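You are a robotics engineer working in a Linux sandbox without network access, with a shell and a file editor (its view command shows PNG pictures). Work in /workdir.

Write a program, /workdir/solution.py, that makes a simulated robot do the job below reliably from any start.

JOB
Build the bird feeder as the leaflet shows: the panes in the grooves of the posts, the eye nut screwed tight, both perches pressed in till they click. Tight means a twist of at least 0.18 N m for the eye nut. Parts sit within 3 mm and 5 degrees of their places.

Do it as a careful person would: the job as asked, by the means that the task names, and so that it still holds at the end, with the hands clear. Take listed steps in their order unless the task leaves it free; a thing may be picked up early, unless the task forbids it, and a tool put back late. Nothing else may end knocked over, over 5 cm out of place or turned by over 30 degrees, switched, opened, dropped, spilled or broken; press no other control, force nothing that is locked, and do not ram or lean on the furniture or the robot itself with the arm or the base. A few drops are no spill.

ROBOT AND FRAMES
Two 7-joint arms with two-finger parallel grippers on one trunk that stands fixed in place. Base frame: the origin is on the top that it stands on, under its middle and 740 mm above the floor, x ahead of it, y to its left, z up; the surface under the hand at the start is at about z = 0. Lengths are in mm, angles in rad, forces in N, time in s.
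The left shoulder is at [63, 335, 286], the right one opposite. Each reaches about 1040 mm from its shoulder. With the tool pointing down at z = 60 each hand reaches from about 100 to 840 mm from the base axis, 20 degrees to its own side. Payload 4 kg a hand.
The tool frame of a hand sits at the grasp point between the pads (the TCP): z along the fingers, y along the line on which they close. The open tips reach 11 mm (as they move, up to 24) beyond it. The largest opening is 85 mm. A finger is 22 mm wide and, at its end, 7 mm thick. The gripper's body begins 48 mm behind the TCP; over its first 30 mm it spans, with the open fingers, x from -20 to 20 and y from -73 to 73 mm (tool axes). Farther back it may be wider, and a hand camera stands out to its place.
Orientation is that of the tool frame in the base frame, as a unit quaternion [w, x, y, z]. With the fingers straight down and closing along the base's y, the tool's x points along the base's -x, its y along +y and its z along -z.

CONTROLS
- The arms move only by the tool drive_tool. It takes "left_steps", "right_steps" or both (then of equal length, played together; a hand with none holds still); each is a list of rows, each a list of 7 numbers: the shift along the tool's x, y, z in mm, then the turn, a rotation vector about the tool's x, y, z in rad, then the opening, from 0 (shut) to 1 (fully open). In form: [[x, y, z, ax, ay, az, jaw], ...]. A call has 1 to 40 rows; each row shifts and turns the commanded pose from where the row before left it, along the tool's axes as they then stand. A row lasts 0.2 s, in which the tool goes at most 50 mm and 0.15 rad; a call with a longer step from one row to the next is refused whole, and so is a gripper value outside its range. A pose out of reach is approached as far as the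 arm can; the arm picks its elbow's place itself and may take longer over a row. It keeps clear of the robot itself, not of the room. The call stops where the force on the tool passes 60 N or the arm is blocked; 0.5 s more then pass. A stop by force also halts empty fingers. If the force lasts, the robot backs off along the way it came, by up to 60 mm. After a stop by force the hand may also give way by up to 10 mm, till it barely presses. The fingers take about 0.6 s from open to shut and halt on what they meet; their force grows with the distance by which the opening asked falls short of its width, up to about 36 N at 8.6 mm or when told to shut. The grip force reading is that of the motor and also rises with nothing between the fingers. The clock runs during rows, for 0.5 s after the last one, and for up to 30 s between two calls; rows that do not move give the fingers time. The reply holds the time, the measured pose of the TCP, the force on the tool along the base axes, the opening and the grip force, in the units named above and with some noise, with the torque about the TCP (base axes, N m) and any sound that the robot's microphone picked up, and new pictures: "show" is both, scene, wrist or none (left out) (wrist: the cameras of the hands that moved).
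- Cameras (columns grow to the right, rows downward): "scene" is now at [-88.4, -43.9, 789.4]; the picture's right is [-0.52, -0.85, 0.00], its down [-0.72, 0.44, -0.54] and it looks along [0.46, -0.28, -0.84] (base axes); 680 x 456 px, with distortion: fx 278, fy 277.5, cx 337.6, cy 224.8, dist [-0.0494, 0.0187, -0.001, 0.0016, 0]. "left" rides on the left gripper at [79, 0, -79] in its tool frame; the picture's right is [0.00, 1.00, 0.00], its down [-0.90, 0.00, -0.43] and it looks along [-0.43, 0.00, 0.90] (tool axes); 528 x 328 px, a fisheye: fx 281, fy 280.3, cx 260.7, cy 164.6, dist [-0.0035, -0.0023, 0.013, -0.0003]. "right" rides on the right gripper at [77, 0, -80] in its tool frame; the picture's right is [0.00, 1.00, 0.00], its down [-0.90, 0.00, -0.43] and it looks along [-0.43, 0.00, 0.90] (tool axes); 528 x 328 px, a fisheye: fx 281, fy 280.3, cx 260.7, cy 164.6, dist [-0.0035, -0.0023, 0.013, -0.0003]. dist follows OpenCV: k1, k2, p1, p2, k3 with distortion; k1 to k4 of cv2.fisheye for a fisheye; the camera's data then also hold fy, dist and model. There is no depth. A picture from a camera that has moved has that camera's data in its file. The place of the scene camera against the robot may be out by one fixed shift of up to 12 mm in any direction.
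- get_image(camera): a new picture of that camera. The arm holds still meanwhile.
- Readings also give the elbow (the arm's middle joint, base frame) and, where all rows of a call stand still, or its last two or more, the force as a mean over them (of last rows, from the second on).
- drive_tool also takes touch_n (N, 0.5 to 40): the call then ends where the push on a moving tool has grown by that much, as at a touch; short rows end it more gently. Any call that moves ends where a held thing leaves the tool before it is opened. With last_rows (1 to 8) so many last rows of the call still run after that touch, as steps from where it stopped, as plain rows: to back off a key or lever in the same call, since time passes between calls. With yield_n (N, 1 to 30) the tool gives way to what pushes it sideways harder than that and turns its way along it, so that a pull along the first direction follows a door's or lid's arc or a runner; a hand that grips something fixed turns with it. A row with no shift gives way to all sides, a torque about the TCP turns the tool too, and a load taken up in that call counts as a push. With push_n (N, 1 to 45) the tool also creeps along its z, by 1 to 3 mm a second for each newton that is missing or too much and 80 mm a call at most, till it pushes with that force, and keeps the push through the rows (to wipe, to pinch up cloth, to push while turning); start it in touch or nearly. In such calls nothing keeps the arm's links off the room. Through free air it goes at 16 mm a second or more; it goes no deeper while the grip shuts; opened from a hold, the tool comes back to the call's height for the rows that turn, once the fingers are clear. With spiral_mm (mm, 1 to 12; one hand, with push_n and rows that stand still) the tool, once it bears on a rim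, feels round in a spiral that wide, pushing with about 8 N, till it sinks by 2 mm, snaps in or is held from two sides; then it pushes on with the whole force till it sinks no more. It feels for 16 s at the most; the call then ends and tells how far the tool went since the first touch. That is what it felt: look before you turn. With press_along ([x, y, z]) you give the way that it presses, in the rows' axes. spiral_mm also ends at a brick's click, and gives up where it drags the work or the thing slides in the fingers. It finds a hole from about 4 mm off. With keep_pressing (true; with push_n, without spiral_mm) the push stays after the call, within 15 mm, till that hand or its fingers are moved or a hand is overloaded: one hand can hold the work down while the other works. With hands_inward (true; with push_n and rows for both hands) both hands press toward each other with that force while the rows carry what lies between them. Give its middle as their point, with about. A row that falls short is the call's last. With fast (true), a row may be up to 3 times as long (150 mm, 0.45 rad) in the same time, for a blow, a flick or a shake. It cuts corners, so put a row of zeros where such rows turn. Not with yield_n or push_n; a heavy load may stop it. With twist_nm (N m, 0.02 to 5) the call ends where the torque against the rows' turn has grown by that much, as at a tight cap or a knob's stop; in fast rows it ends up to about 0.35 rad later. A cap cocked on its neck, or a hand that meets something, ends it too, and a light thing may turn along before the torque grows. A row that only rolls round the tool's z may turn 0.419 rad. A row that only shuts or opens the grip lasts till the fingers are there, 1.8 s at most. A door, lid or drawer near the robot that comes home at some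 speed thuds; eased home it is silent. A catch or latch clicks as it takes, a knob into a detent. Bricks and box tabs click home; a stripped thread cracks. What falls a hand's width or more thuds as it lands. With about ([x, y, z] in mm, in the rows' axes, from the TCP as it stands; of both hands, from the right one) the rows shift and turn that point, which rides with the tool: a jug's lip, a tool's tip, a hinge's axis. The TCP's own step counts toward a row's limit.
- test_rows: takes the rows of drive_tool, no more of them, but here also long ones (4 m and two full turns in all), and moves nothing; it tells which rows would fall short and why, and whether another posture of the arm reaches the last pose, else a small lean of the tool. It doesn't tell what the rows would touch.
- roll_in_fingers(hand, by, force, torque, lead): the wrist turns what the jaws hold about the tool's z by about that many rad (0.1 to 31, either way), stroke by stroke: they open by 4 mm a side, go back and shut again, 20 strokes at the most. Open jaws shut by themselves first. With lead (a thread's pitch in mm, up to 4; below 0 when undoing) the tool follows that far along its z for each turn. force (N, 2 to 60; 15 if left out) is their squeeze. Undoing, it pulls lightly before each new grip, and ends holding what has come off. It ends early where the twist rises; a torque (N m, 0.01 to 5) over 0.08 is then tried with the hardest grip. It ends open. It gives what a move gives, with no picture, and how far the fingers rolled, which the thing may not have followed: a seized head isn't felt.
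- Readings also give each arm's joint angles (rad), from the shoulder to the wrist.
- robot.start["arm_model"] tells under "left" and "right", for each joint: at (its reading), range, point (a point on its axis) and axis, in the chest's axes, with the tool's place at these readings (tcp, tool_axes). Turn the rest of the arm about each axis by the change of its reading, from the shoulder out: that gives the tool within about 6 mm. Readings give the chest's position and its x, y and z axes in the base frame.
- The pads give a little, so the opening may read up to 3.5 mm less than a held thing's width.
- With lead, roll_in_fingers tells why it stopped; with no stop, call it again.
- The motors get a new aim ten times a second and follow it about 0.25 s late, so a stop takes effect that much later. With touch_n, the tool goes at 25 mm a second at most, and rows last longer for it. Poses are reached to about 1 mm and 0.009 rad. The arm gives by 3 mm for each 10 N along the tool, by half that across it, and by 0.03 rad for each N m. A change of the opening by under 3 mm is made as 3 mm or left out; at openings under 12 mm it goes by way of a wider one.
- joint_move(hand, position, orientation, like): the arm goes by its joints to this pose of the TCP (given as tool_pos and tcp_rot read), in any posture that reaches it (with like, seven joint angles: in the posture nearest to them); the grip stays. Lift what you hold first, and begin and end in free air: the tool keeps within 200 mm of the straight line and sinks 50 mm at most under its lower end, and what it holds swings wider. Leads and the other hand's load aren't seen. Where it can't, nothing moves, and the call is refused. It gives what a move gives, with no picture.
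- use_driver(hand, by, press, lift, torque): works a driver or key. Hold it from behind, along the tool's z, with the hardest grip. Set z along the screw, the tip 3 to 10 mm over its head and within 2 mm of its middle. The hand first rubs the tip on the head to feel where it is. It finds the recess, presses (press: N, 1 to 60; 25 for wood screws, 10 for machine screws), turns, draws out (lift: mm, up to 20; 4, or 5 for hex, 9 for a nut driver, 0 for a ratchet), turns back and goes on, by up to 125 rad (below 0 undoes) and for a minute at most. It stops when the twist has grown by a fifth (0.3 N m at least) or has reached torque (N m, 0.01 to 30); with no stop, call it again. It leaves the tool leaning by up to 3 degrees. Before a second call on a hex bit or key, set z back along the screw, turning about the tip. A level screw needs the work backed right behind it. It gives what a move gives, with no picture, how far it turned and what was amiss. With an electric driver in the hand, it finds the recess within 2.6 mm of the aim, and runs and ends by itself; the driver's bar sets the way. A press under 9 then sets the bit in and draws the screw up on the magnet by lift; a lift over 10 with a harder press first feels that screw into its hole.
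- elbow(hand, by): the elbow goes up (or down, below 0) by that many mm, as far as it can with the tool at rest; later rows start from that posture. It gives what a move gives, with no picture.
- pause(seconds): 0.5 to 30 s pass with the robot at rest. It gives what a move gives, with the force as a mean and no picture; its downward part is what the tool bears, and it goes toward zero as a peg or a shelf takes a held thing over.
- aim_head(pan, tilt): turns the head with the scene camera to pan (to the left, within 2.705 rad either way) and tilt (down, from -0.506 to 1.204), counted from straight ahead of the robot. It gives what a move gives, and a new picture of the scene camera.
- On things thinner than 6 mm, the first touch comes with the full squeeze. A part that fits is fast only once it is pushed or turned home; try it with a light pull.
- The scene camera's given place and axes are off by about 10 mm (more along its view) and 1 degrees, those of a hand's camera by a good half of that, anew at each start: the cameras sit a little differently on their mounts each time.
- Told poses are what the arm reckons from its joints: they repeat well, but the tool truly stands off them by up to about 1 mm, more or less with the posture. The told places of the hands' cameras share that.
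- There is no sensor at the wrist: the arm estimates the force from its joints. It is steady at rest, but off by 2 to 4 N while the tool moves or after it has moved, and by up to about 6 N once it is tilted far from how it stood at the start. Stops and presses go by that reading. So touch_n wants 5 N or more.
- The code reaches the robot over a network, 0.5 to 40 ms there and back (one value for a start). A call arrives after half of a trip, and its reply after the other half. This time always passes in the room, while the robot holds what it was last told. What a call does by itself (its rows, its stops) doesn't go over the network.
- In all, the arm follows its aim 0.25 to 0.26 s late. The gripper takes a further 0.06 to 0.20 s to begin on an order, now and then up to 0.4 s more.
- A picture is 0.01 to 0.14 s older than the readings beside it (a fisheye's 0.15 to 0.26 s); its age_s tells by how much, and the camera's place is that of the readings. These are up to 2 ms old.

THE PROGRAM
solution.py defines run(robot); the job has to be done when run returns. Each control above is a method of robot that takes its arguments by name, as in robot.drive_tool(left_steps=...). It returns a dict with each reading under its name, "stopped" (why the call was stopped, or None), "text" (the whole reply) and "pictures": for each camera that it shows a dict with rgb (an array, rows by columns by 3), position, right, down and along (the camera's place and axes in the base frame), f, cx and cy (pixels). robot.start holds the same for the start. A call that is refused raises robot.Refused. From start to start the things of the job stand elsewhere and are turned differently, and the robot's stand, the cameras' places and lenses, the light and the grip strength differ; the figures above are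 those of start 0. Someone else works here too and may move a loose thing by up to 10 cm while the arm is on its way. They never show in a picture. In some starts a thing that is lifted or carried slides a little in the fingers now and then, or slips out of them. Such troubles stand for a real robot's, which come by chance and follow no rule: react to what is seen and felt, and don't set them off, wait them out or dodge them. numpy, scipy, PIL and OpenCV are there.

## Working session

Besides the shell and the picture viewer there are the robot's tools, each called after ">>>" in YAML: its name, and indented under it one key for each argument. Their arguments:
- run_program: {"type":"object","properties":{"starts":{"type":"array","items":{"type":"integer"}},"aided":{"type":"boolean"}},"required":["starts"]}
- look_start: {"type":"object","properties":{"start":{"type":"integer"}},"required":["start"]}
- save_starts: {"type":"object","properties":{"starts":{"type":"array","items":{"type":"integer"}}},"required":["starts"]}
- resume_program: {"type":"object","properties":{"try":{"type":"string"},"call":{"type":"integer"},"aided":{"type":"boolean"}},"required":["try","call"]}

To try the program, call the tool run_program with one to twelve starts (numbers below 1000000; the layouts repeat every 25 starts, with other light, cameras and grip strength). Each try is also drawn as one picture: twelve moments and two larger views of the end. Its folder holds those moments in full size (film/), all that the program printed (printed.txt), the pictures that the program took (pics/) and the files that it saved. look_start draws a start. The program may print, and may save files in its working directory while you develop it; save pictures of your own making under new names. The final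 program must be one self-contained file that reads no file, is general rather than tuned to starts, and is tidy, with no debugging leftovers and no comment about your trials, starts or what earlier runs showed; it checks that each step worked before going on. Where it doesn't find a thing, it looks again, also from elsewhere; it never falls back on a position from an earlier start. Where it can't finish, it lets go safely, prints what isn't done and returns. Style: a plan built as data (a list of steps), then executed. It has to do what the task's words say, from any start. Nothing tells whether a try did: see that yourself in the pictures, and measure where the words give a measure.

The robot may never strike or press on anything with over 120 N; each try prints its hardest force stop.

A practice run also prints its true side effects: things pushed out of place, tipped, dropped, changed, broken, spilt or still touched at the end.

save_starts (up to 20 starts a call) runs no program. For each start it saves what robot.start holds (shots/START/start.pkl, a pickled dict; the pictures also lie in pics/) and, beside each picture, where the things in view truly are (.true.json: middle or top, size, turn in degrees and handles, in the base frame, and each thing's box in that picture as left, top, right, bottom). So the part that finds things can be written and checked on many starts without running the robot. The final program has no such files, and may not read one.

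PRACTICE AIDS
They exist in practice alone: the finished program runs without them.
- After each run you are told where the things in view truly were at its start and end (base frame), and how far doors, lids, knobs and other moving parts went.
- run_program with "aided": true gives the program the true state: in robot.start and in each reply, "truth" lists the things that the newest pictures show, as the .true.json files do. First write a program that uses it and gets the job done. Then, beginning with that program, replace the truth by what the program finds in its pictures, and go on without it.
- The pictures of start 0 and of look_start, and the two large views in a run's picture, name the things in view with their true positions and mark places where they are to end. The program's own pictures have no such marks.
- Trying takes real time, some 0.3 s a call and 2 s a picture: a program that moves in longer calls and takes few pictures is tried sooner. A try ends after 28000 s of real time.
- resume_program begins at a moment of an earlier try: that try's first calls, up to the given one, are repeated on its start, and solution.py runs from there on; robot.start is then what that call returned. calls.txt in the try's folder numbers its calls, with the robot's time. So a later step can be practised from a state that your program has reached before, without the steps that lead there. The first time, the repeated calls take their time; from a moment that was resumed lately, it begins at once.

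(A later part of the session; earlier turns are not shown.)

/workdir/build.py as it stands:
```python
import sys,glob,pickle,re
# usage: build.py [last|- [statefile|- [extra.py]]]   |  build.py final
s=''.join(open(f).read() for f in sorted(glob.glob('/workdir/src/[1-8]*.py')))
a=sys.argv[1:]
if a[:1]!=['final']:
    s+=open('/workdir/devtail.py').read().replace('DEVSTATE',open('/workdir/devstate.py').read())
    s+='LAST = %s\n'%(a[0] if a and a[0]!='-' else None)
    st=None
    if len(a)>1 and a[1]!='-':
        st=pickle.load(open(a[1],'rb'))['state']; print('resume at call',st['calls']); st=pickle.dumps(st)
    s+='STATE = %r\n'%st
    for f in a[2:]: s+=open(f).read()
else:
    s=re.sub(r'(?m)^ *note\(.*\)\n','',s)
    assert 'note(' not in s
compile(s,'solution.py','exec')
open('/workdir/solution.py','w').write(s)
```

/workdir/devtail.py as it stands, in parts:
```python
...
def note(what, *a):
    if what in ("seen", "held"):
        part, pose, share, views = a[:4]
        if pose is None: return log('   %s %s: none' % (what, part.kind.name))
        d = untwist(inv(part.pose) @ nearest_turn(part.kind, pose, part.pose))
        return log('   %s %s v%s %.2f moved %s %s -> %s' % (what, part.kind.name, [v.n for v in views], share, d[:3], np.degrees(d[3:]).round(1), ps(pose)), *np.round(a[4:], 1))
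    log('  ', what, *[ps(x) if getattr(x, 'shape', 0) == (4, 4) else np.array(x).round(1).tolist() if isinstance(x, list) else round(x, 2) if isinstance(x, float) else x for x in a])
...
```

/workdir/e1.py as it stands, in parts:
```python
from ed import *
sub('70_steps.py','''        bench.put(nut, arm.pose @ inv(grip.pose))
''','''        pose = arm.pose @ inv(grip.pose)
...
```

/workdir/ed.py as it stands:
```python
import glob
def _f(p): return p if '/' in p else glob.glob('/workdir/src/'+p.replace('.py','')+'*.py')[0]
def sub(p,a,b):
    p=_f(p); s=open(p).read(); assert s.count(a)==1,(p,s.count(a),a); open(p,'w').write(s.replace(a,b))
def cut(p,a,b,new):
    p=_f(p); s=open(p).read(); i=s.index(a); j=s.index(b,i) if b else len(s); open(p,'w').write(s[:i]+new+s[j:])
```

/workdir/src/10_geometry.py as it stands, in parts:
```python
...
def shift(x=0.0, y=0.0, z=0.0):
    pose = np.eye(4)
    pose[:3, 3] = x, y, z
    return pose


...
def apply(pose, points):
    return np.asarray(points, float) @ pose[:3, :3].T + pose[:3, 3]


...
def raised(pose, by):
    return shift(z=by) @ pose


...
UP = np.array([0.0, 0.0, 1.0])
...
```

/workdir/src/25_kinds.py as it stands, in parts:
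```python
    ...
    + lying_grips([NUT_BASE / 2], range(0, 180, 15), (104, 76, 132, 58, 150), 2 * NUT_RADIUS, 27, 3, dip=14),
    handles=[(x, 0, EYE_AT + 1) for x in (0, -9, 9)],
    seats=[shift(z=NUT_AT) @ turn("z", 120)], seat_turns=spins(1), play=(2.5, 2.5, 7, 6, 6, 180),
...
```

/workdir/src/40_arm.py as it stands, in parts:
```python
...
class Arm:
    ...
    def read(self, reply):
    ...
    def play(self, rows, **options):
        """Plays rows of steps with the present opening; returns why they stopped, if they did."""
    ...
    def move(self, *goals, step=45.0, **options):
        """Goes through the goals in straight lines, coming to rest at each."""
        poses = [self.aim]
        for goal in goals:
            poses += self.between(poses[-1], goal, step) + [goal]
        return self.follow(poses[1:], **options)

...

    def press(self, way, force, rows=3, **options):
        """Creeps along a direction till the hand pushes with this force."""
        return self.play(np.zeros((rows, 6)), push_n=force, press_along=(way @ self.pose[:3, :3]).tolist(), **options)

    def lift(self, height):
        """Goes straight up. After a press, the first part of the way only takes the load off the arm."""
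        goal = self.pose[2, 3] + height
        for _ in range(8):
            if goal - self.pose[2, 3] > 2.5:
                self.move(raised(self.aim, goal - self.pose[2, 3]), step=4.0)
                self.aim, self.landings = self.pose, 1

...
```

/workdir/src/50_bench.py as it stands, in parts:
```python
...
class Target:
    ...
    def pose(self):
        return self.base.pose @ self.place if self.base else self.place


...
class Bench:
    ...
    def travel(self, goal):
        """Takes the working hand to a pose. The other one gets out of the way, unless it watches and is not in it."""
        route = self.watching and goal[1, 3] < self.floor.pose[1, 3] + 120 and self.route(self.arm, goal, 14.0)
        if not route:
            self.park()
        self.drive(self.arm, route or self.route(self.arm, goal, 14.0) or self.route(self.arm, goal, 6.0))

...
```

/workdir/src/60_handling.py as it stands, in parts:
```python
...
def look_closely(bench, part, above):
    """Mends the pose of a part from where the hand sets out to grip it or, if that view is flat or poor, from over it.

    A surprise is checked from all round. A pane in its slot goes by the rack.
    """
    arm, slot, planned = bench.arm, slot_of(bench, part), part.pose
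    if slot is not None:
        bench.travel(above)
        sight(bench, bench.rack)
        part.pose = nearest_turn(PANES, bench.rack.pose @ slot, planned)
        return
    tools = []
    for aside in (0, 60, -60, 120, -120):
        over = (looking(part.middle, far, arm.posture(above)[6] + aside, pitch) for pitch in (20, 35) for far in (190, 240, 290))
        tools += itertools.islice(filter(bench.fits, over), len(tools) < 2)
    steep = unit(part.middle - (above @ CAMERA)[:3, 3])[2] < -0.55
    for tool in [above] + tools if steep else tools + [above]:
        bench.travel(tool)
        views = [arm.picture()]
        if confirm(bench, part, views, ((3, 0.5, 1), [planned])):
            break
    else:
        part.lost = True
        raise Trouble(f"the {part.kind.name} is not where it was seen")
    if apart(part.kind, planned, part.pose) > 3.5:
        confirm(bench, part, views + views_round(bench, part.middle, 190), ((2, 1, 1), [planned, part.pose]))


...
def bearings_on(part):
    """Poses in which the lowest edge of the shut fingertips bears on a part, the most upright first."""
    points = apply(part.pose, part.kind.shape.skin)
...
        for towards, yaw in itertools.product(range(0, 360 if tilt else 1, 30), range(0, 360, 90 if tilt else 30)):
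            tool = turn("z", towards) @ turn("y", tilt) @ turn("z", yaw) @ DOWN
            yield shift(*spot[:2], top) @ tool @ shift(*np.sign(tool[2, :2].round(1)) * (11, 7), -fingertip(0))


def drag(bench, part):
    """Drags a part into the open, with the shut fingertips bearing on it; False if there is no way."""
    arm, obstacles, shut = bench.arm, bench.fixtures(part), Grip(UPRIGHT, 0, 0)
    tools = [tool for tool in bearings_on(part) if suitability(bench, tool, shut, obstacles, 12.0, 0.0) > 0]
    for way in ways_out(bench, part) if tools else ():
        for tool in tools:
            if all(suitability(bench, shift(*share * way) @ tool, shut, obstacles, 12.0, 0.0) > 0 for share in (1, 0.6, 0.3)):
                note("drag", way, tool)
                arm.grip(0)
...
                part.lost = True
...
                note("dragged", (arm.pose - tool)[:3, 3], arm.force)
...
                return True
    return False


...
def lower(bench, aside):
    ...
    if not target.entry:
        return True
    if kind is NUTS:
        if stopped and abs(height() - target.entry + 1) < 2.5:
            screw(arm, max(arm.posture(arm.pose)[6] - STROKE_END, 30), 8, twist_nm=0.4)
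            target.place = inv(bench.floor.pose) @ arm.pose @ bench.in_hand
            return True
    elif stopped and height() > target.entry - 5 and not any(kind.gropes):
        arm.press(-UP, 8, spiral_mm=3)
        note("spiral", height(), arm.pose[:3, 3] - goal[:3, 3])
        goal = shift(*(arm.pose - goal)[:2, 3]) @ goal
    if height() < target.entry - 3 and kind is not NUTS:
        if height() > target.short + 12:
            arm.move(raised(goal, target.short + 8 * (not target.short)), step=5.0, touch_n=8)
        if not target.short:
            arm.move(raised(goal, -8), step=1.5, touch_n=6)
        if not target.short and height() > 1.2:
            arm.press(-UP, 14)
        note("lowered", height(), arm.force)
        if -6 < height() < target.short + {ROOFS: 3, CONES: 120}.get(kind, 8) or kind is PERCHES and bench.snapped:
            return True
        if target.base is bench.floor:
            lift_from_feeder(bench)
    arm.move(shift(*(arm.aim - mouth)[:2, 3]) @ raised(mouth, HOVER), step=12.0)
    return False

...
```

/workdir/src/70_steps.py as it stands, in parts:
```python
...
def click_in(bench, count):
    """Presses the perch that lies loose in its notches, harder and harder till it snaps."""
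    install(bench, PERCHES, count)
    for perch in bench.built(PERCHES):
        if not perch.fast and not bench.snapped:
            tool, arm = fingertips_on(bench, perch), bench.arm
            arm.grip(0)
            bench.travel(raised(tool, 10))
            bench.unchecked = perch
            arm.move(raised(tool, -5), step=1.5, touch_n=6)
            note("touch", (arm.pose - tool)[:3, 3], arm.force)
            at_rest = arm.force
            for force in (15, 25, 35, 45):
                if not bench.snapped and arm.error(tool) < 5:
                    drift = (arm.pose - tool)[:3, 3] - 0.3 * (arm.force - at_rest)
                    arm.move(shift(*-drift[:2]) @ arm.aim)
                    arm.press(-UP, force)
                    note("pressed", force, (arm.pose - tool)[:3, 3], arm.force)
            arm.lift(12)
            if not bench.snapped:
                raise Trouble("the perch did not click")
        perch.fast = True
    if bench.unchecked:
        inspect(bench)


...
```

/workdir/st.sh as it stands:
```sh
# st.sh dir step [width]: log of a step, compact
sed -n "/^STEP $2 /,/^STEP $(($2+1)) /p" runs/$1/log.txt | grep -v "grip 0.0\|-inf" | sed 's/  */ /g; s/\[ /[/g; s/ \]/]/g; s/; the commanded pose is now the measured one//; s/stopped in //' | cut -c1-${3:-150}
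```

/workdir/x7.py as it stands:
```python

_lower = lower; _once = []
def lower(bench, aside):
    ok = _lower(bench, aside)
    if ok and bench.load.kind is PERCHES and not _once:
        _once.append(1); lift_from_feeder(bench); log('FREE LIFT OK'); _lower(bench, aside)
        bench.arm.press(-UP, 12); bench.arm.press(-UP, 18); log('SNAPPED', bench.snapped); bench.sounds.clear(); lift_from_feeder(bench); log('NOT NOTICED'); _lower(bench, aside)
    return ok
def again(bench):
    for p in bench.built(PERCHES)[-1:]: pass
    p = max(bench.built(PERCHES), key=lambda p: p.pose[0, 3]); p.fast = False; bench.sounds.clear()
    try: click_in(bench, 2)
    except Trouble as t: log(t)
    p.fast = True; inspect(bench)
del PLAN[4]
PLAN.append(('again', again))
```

```bash
cd /workdir && python3 - <<'E'
from ed import *
sub('40_arm','''    def press(self, way, force, rows=3, **options):
        """Creeps along a direction till the hand pushes with this force."""
        return self.play(np.zeros((rows, 6)), push_n=force, press_along=(way @ self.pose[:3, :3]).tolist(), **options)
''','''    def press(self, force, way=0 * UP, **options):
        """Creeps down till the hand pushes with this force, and keeps that up on a way across."""
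        rows, axes = int(np.linalg.norm(way) / 3) + 3, self.pose[:3, :3]
        return self.play([np.r_[way @ axes / rows, 0, 0, 0]] * rows, push_n=force, press_along=(-UP @ axes).tolist(), **options)
''')
sub('60_handling','arm.press(-UP, 8,','arm.press(8,')
sub('60_handling','arm.press(-UP, 14)','arm.press(14)')
sub('70_steps','arm.press(-UP, force)','arm.press(force)')
sub('60_handling','''                part.lost = True
                arm.move(raised(tool, -9), step=1.5, touch_n=6)
                arm.move(raised(arm.aim, -2.5))
                arm.move(shift(*way) @ arm.aim, step=3.0, touch_n=12)
''','''                part.lost, force = True, float(np.clip(8 + arm.force[2], 4, 14))
                arm.move(raised(tool, -4), step=1.5, touch_n=6)
                arm.press(force)
                note("bears", force, (arm.pose - tool)[:3, 3], arm.force)
                arm.press(force, way)
''')
sub('60_handling','''the most upright first."""''','''the best first."""''')
sub('60_handling','''    for tilt, spot in itertools.product((0, 25, 45, 60), apply(part.pose, part.kind.handles)):
        top = points[np.linalg.norm((points - spot)[:, :2], axis=1) < 12, 2].max(initial=spot[2])''','''    for spot, tilt in itertools.product(apply(part.pose, part.kind.handles), (25, 0, 45, 60)):
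        top = points[np.linalg.norm((points - spot)[:, :2], axis=1) < 6, 2].max(initial=spot[2])''')
sub('60_handling','bench.travel(raised(tool, 12))','bench.travel(raised(tool, 18))')
s=open('src/60_handling.py').read().replace('shut, obstacles, 12.0, 0.0','shut, obstacles, 18.0, 0.0').replace('arm.lift(15)','arm.lift(20)'); open('src/60_handling.py','w').write(s)
sub('25_kinds','for x in (0, -9, 9)]','for x in (0, -4, 4, -9, 9)]')
E
sed -i 's/press(-UP, /press(/g' x7.py; grep -n "press(" src/*.py | cut -c1-120; python3 build.py 16 runs/039_start105/v101.pkl
```

```text
src/40_arm.py:133:    def press(self, force, way=0 * UP, **options):
src/60_handling.py:278:                arm.press(force)
src/60_handling.py:280:                arm.press(force, way)
src/60_handling.py:394:        arm.press(8, spiral_mm=3)
src/60_handling.py:403:            arm.press(14)
src/70_steps.py:151:                    arm.press(force)
resume at call 334
```

>>> resume_program:
  try: "039_start105"
  call: 334
  aided: true

```text
start 105: the program ran to its end; ended at 1315 s after 205 calls; force stops 0; side effects: none; picture: runs/042_start105/film.png
truly, at the start (base frame, mm): bird feeder floor middle [533.0, -203.0, 101.0], turned 92.0 degrees; seed cone middle [638.0, -42.0, 28.0], turned 88.0 degrees; grooved post middle [620.0, -599.0, 76.0], turned 89.0 degrees; feeder pane middle [420.0, -435.0, 58.0], turned 89.0 degrees; grooved post middle [621.0, -534.0, 76.0], turned 89.0 degrees; feeder pane middle [418.0, -559.0, 58.0], turned 89.0 degrees; grooved post middle [622.0, -469.0, 76.0], turned 179.0 degrees; feeder pane middle [520.0, -437.0, 58.0], turned 89.0 degrees; grooved post middle [623.0, -404.0, 76.0], turned -1.0 degrees; feeder pane middle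 [518.0, -561.0, 58.0], turned 89.0 degrees; feeder roof middle [477.0, 93.0, 42.0], turned 88.0 degrees; eye nut middle [503.0, -48.0, 27.0], turned 88.0 degrees; round perch middle [608.0, 94.0, 21.0], turned 88.0 degrees; round perch middle [658.0, 93.0, 21.0], turned 88.0 degrees; leaflet middle [245.0, -226.0, 133.0], turned 91.0 degrees; cream parts board middle [517.0, -499.0, 13.0], turned 89.0 degrees
truly, at the end (base frame, mm): bird feeder floor middle [533.0, -204.0, 101.0], turned 92.0 degrees; seed cone middle [533.0, -204.0, 38.0], turned 166.0 degrees; grooved post middle [581.0, -248.0, 68.0], turned 92.0 degrees; feeder pane middle [579.0, -202.0, 80.0], turned 93.0 degrees; grooved post middle [489.0, -252.0, 68.0], turned 1.0 degrees; feeder pane middle [536.0, -250.0, 80.0], turned -178.0 degrees; grooved post middle [578.0, -156.0, 68.0], turned -178.0 degrees; feeder pane middle [532.0, -158.0, 80.0], turned -177.0 degrees; grooved post middle [486.0, -160.0, 68.0], turned -88.0 degrees; feeder pane middle [488.0, -206.0, 80.0], turned 92.0 degrees; feeder roof middle [534.0, -204.0, 161.0], turned 2.0 degrees; eye nut middle [591.0, -106.0, 7.0], turned 89.0 degrees; round perch middle [609.0, 95.0, 21.0], turned 88.0 degrees; round perch middle [659.0, 94.0, 21.0], turned 88.0 degrees; cream parts board middle [537.0, 52.0, 11.0], turned 88.0 degrees; scrap tray middle [280.0, 315.0, 23.0], turned 90.0 degrees
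start the eye nut on the rod: no grip fits the eye nut
GAVE UP at 15 start the eye nut on the rod
```

```bash
cd /workdir; sh st.sh 042_start105 15 150 | grep -v "seen floor\|seen plain\|elbow\|settle" | head -44; tail -n +5 m6.out | cut -c1-900
```

```text
STEP 15 start the eye nut on the rod after call 334 t 0 cpu 1
 drag [16.93 10.65 -0.03] [576.35 -98.14 31.53] [135. 0. 30.]
 [338 t746] touch [577.1, -98.9, 30.8] f [-0.4, -0.7, 1.8] m [0.02, -0.01, 0.08] row 16 (right hand)
 bears 7.9 [1.15 -0.66 -0.93] [-1.7 -1.8 7.7]
 dragged [16.25 9.94 -5.33] [-5.3 -4.1 6.3]
!! start the eye nut on the rod: no grip fits the eye nut
 seen eye nut v[102, 103, 104] 0.82 moved [0.31 0.37 0.36] [0.2 -0.6 -0.1] -> [558.2 -116.21 12.44] [-102.9 -5.3 -81.3]
 seen eye nut v[105, 106, 107] 0.73 moved [0.85 0.28 -0.31] [-0.7 -2.1 0.2] -> [557.97 -117.13 12.32] [-103.8 -4.6 -79.3]
 drag [16.93 10.64 -0.02] [576.01 -98.21 30.83] [135. 0. 30.]
 [359 t808] touch [576.8, -97.9, 30.8] f [-1.0, -0.2, 2.1] m [0.14, -0.05, -0.04] row 16 (right hand)
 bears 9.0 [1.19 0.61 -0.23] [-2.4 -0.8 7.9]
 dragged [16.09 10.91 -4.33] [-8.2 -4.8 10.]
!! start the eye nut on the rod: no grip fits the eye nut
 seen eye nut v[108, 109, 110] 0.84 moved [0.72 0.21 0.29] [0.3 -0.5 -0.1] -> [558.34 -117.81 12.11] [-103.6 -4.6 -78.8]
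 seen eye nut v[111, 112, 113] 0.78 moved [0.29 -0. -0.13] [-0.1 -2.4 0.2] -> [558.27 -118.12 12.17] [-103.8 -3.9 -76.5]
 drag [16.93 10.65 -0.02] [577.27 -100.42 33.59] [180. 45. 120.]
 [382 t874] touch [576.7, -99.3, 33.9] f [-0.6, -0.9, 2.0] m [0.35, -0.04, 0.03] row 16 (right hand)
 bears 7.8 [-0.37 2.12 -0.19] [-1.7 -0.2 7.8]
 dragged [16.23 11.52 -7.19] [-1.4 -1.4 0.8]
!! start the eye nut on the rod: no grip fits the eye nut
 seen eye nut v[114, 115, 116] 0.86 moved [0.07 -0.62 2.48] [0.3 1.6 0.3] -> [560.77 -117.59 12.18] [-103.4 -3.9 -78.2]
 seen eye nut v[117, 118, 119] 0.74 moved [0.64 -0.01 -0.07] [0.4 -1.3 -1.] -> [560.84 -118.23 12.25] [-103.1 -4.6 -76.7]
 drag [16.93 10.65 -0.02] [578.55 -98.18 31.03] [135. 0. 30.]
 [402 t932] touch [579.1, -98.3, 31.2] f [-0.2, -1.3, 0.8] m [0.1, 0.02, -0.03] row 16 (right hand)
 bears 8.2 [1.05 0.18 -0.23] [-1.9 -2.1 8.]
 dragged [15.15 10.38 -4.73] [-9. -4.5 10.9]
!! start the eye nut on the rod: no grip fits the eye nut
 seen eye nut v[120, 121, 122] 0.94 moved [0.93 0.07 0.21] [0.3 -1.2 -0.3] -> [561.24 -119.1 12.2] [-102.9 -4.6 -75.5]
 seen eye nut v[123, 124, 125] 0.75 moved [-1.64 -0.94 -0.06] [-0.5 1.9 -0.3] -> [560.96 -117.4 13.] [-103.3 -5.3 -77.3]
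 drag [16.93 10.65 -0.03] [578.76 -97.68 31.62] [135. 0. 30.]
 bears 7.5 [-0.36 1.08 -0.82] [-3.2 -2.1 7.2]
 dragged [14.84 11.28 -4.82] [-7.3 -3.7 9.5]
!! start the eye nut on the rod: no grip fits the eye nut
 seen eye nut v[126, 127, 128] 0.90 moved [3. 0.09 3.2] [0.4 -3.6 -0.7] -> [564.65 -119.71 12.46] [-103.2 -5.2 -73.6]
 seen eye nut v[129, 130, 131] 0.77 moved [-1.87 0.7 -0.17] [0.5 3.1 0.2] -> [563.83 -118.06 11.65] [-102.5 -5.7 -76.7]
 drag [16.92 10.67 -0.02] [579.52 -104.06 33.36] [180. 45. 150.]
 [446 t1060] touch [579.8, -103.7, 34.0] f [-0.8, -0.6, 1.5] m [0.16, 0.21, 0.02] row 16 (right hand)
 bears 8.2 [0.98 0.36 0.14] [-3.3 -1.7 8.7]
 dragged [16.48 10.86 -8.56] [-2.5 -0.3 2.]
!! start the eye nut on the rod: no grip fits the eye nut
 seen eye nut v[132, 133, 134] 0.86 moved [0.19 -0.38 2.13] [-0.1 -0.5 -0.1] -> [565.98 -117.75 11.58] [-102.6 -5.6 -76.2]
 seen eye nut v[135, 136, 137] 0.71 moved [-0.43 -0.42 0.04] [-1.1 -0.8 0.6] -> [565.99 -117.27 11.94] [-103.8 -4.9 -75.5]
 drag [16.93 10.65 -0.02] [584.44 -100.65 28.08] [135. 0. 30.]
 [468 t1120] touch [585.5, -101.0, 30.5] f [-1.5, -1.5, 1.3] m [0.27, -0.11, 0.1] row 16 (right hand)
```

```bash
cd /workdir && ls && wc -l src/* && cat m6.out | tail -20
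```

```text
a0.py
ba0.py
ba1.py
build.py
c1.py
c2.py
c3.py
cal0.pkl
colours.pkl
delta0_L.npy
delta0_R.npy
dev.py
devstate.py
devtail.py
dims.py
drops.pkl
drops2.pkl
drops_nut.pkl
dropsim.py
ds2.py
e1.py
e2.py
e3.py
e4.py
ed.py
geo.py
lay.py
lg.sh
lg2.sh
lib0.py
m2.py
m3.py
m4.py
m4_cone.pkl
m4_nut.pkl
m4_pane.pkl
m4_paneA.pkl
m4_perch.pkl
m4_post.pkl
m4_roof.pkl
m5.py
m6.out
m6.py
m6_cone.pkl
m6_nut.pkl
m6_perch.pkl
m6_roof.pkl
m7.py
mock.py
mont.py
mounts12.pkl
old
pics
rd.py
runs
shots
solution.py
src
st.sh
start0
t1.py
t10.py
t11.py
t12.py
t13.py
t14.py
t15.py
t16.py
t17.py
t18.py
t19.py
t2.py
t20.py
t21.py
t22.py
t23.py
t24.py
t25.py
t3.py
t4.py
t5.py
t6.py
t7.py
t8.py
t9.py
tr.py
v
vv.py
why.py
x1.py
x2.py
x3.py
x4.py
x5.py
x5a.py
x6.py
x7.py
x7b.py
   232 src/10_geometry.py
   191 src/20_parts.py
   139 src/25_kinds.py
   283 src/30_vision.py
   159 src/35_search.py
   166 src/40_arm.py
   216 src/50_bench.py
   289 src/55_looking.py
   453 src/60_handling.py
   175 src/70_steps.py
    47 src/80_plan.py
  2350 total
348
cone 36 {'lay_r seatr': 5, 'lay_l seatr': 1, 'turnr lay_r seatr': 5, 'seatr': 22, 'OFF': 2, 'dragr20 homel seatr': 1} tmax 41
roof 24 {'seatr': 18, 'lay_l homer seatr': 1, 'lay_r seatr': 4, 'homer seatr': 1} tmax 13
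perch 48 {'seatl': 37, 'homel seatl': 9, 'homer seatl': 1, 'seatr': 1} tmax 21
```

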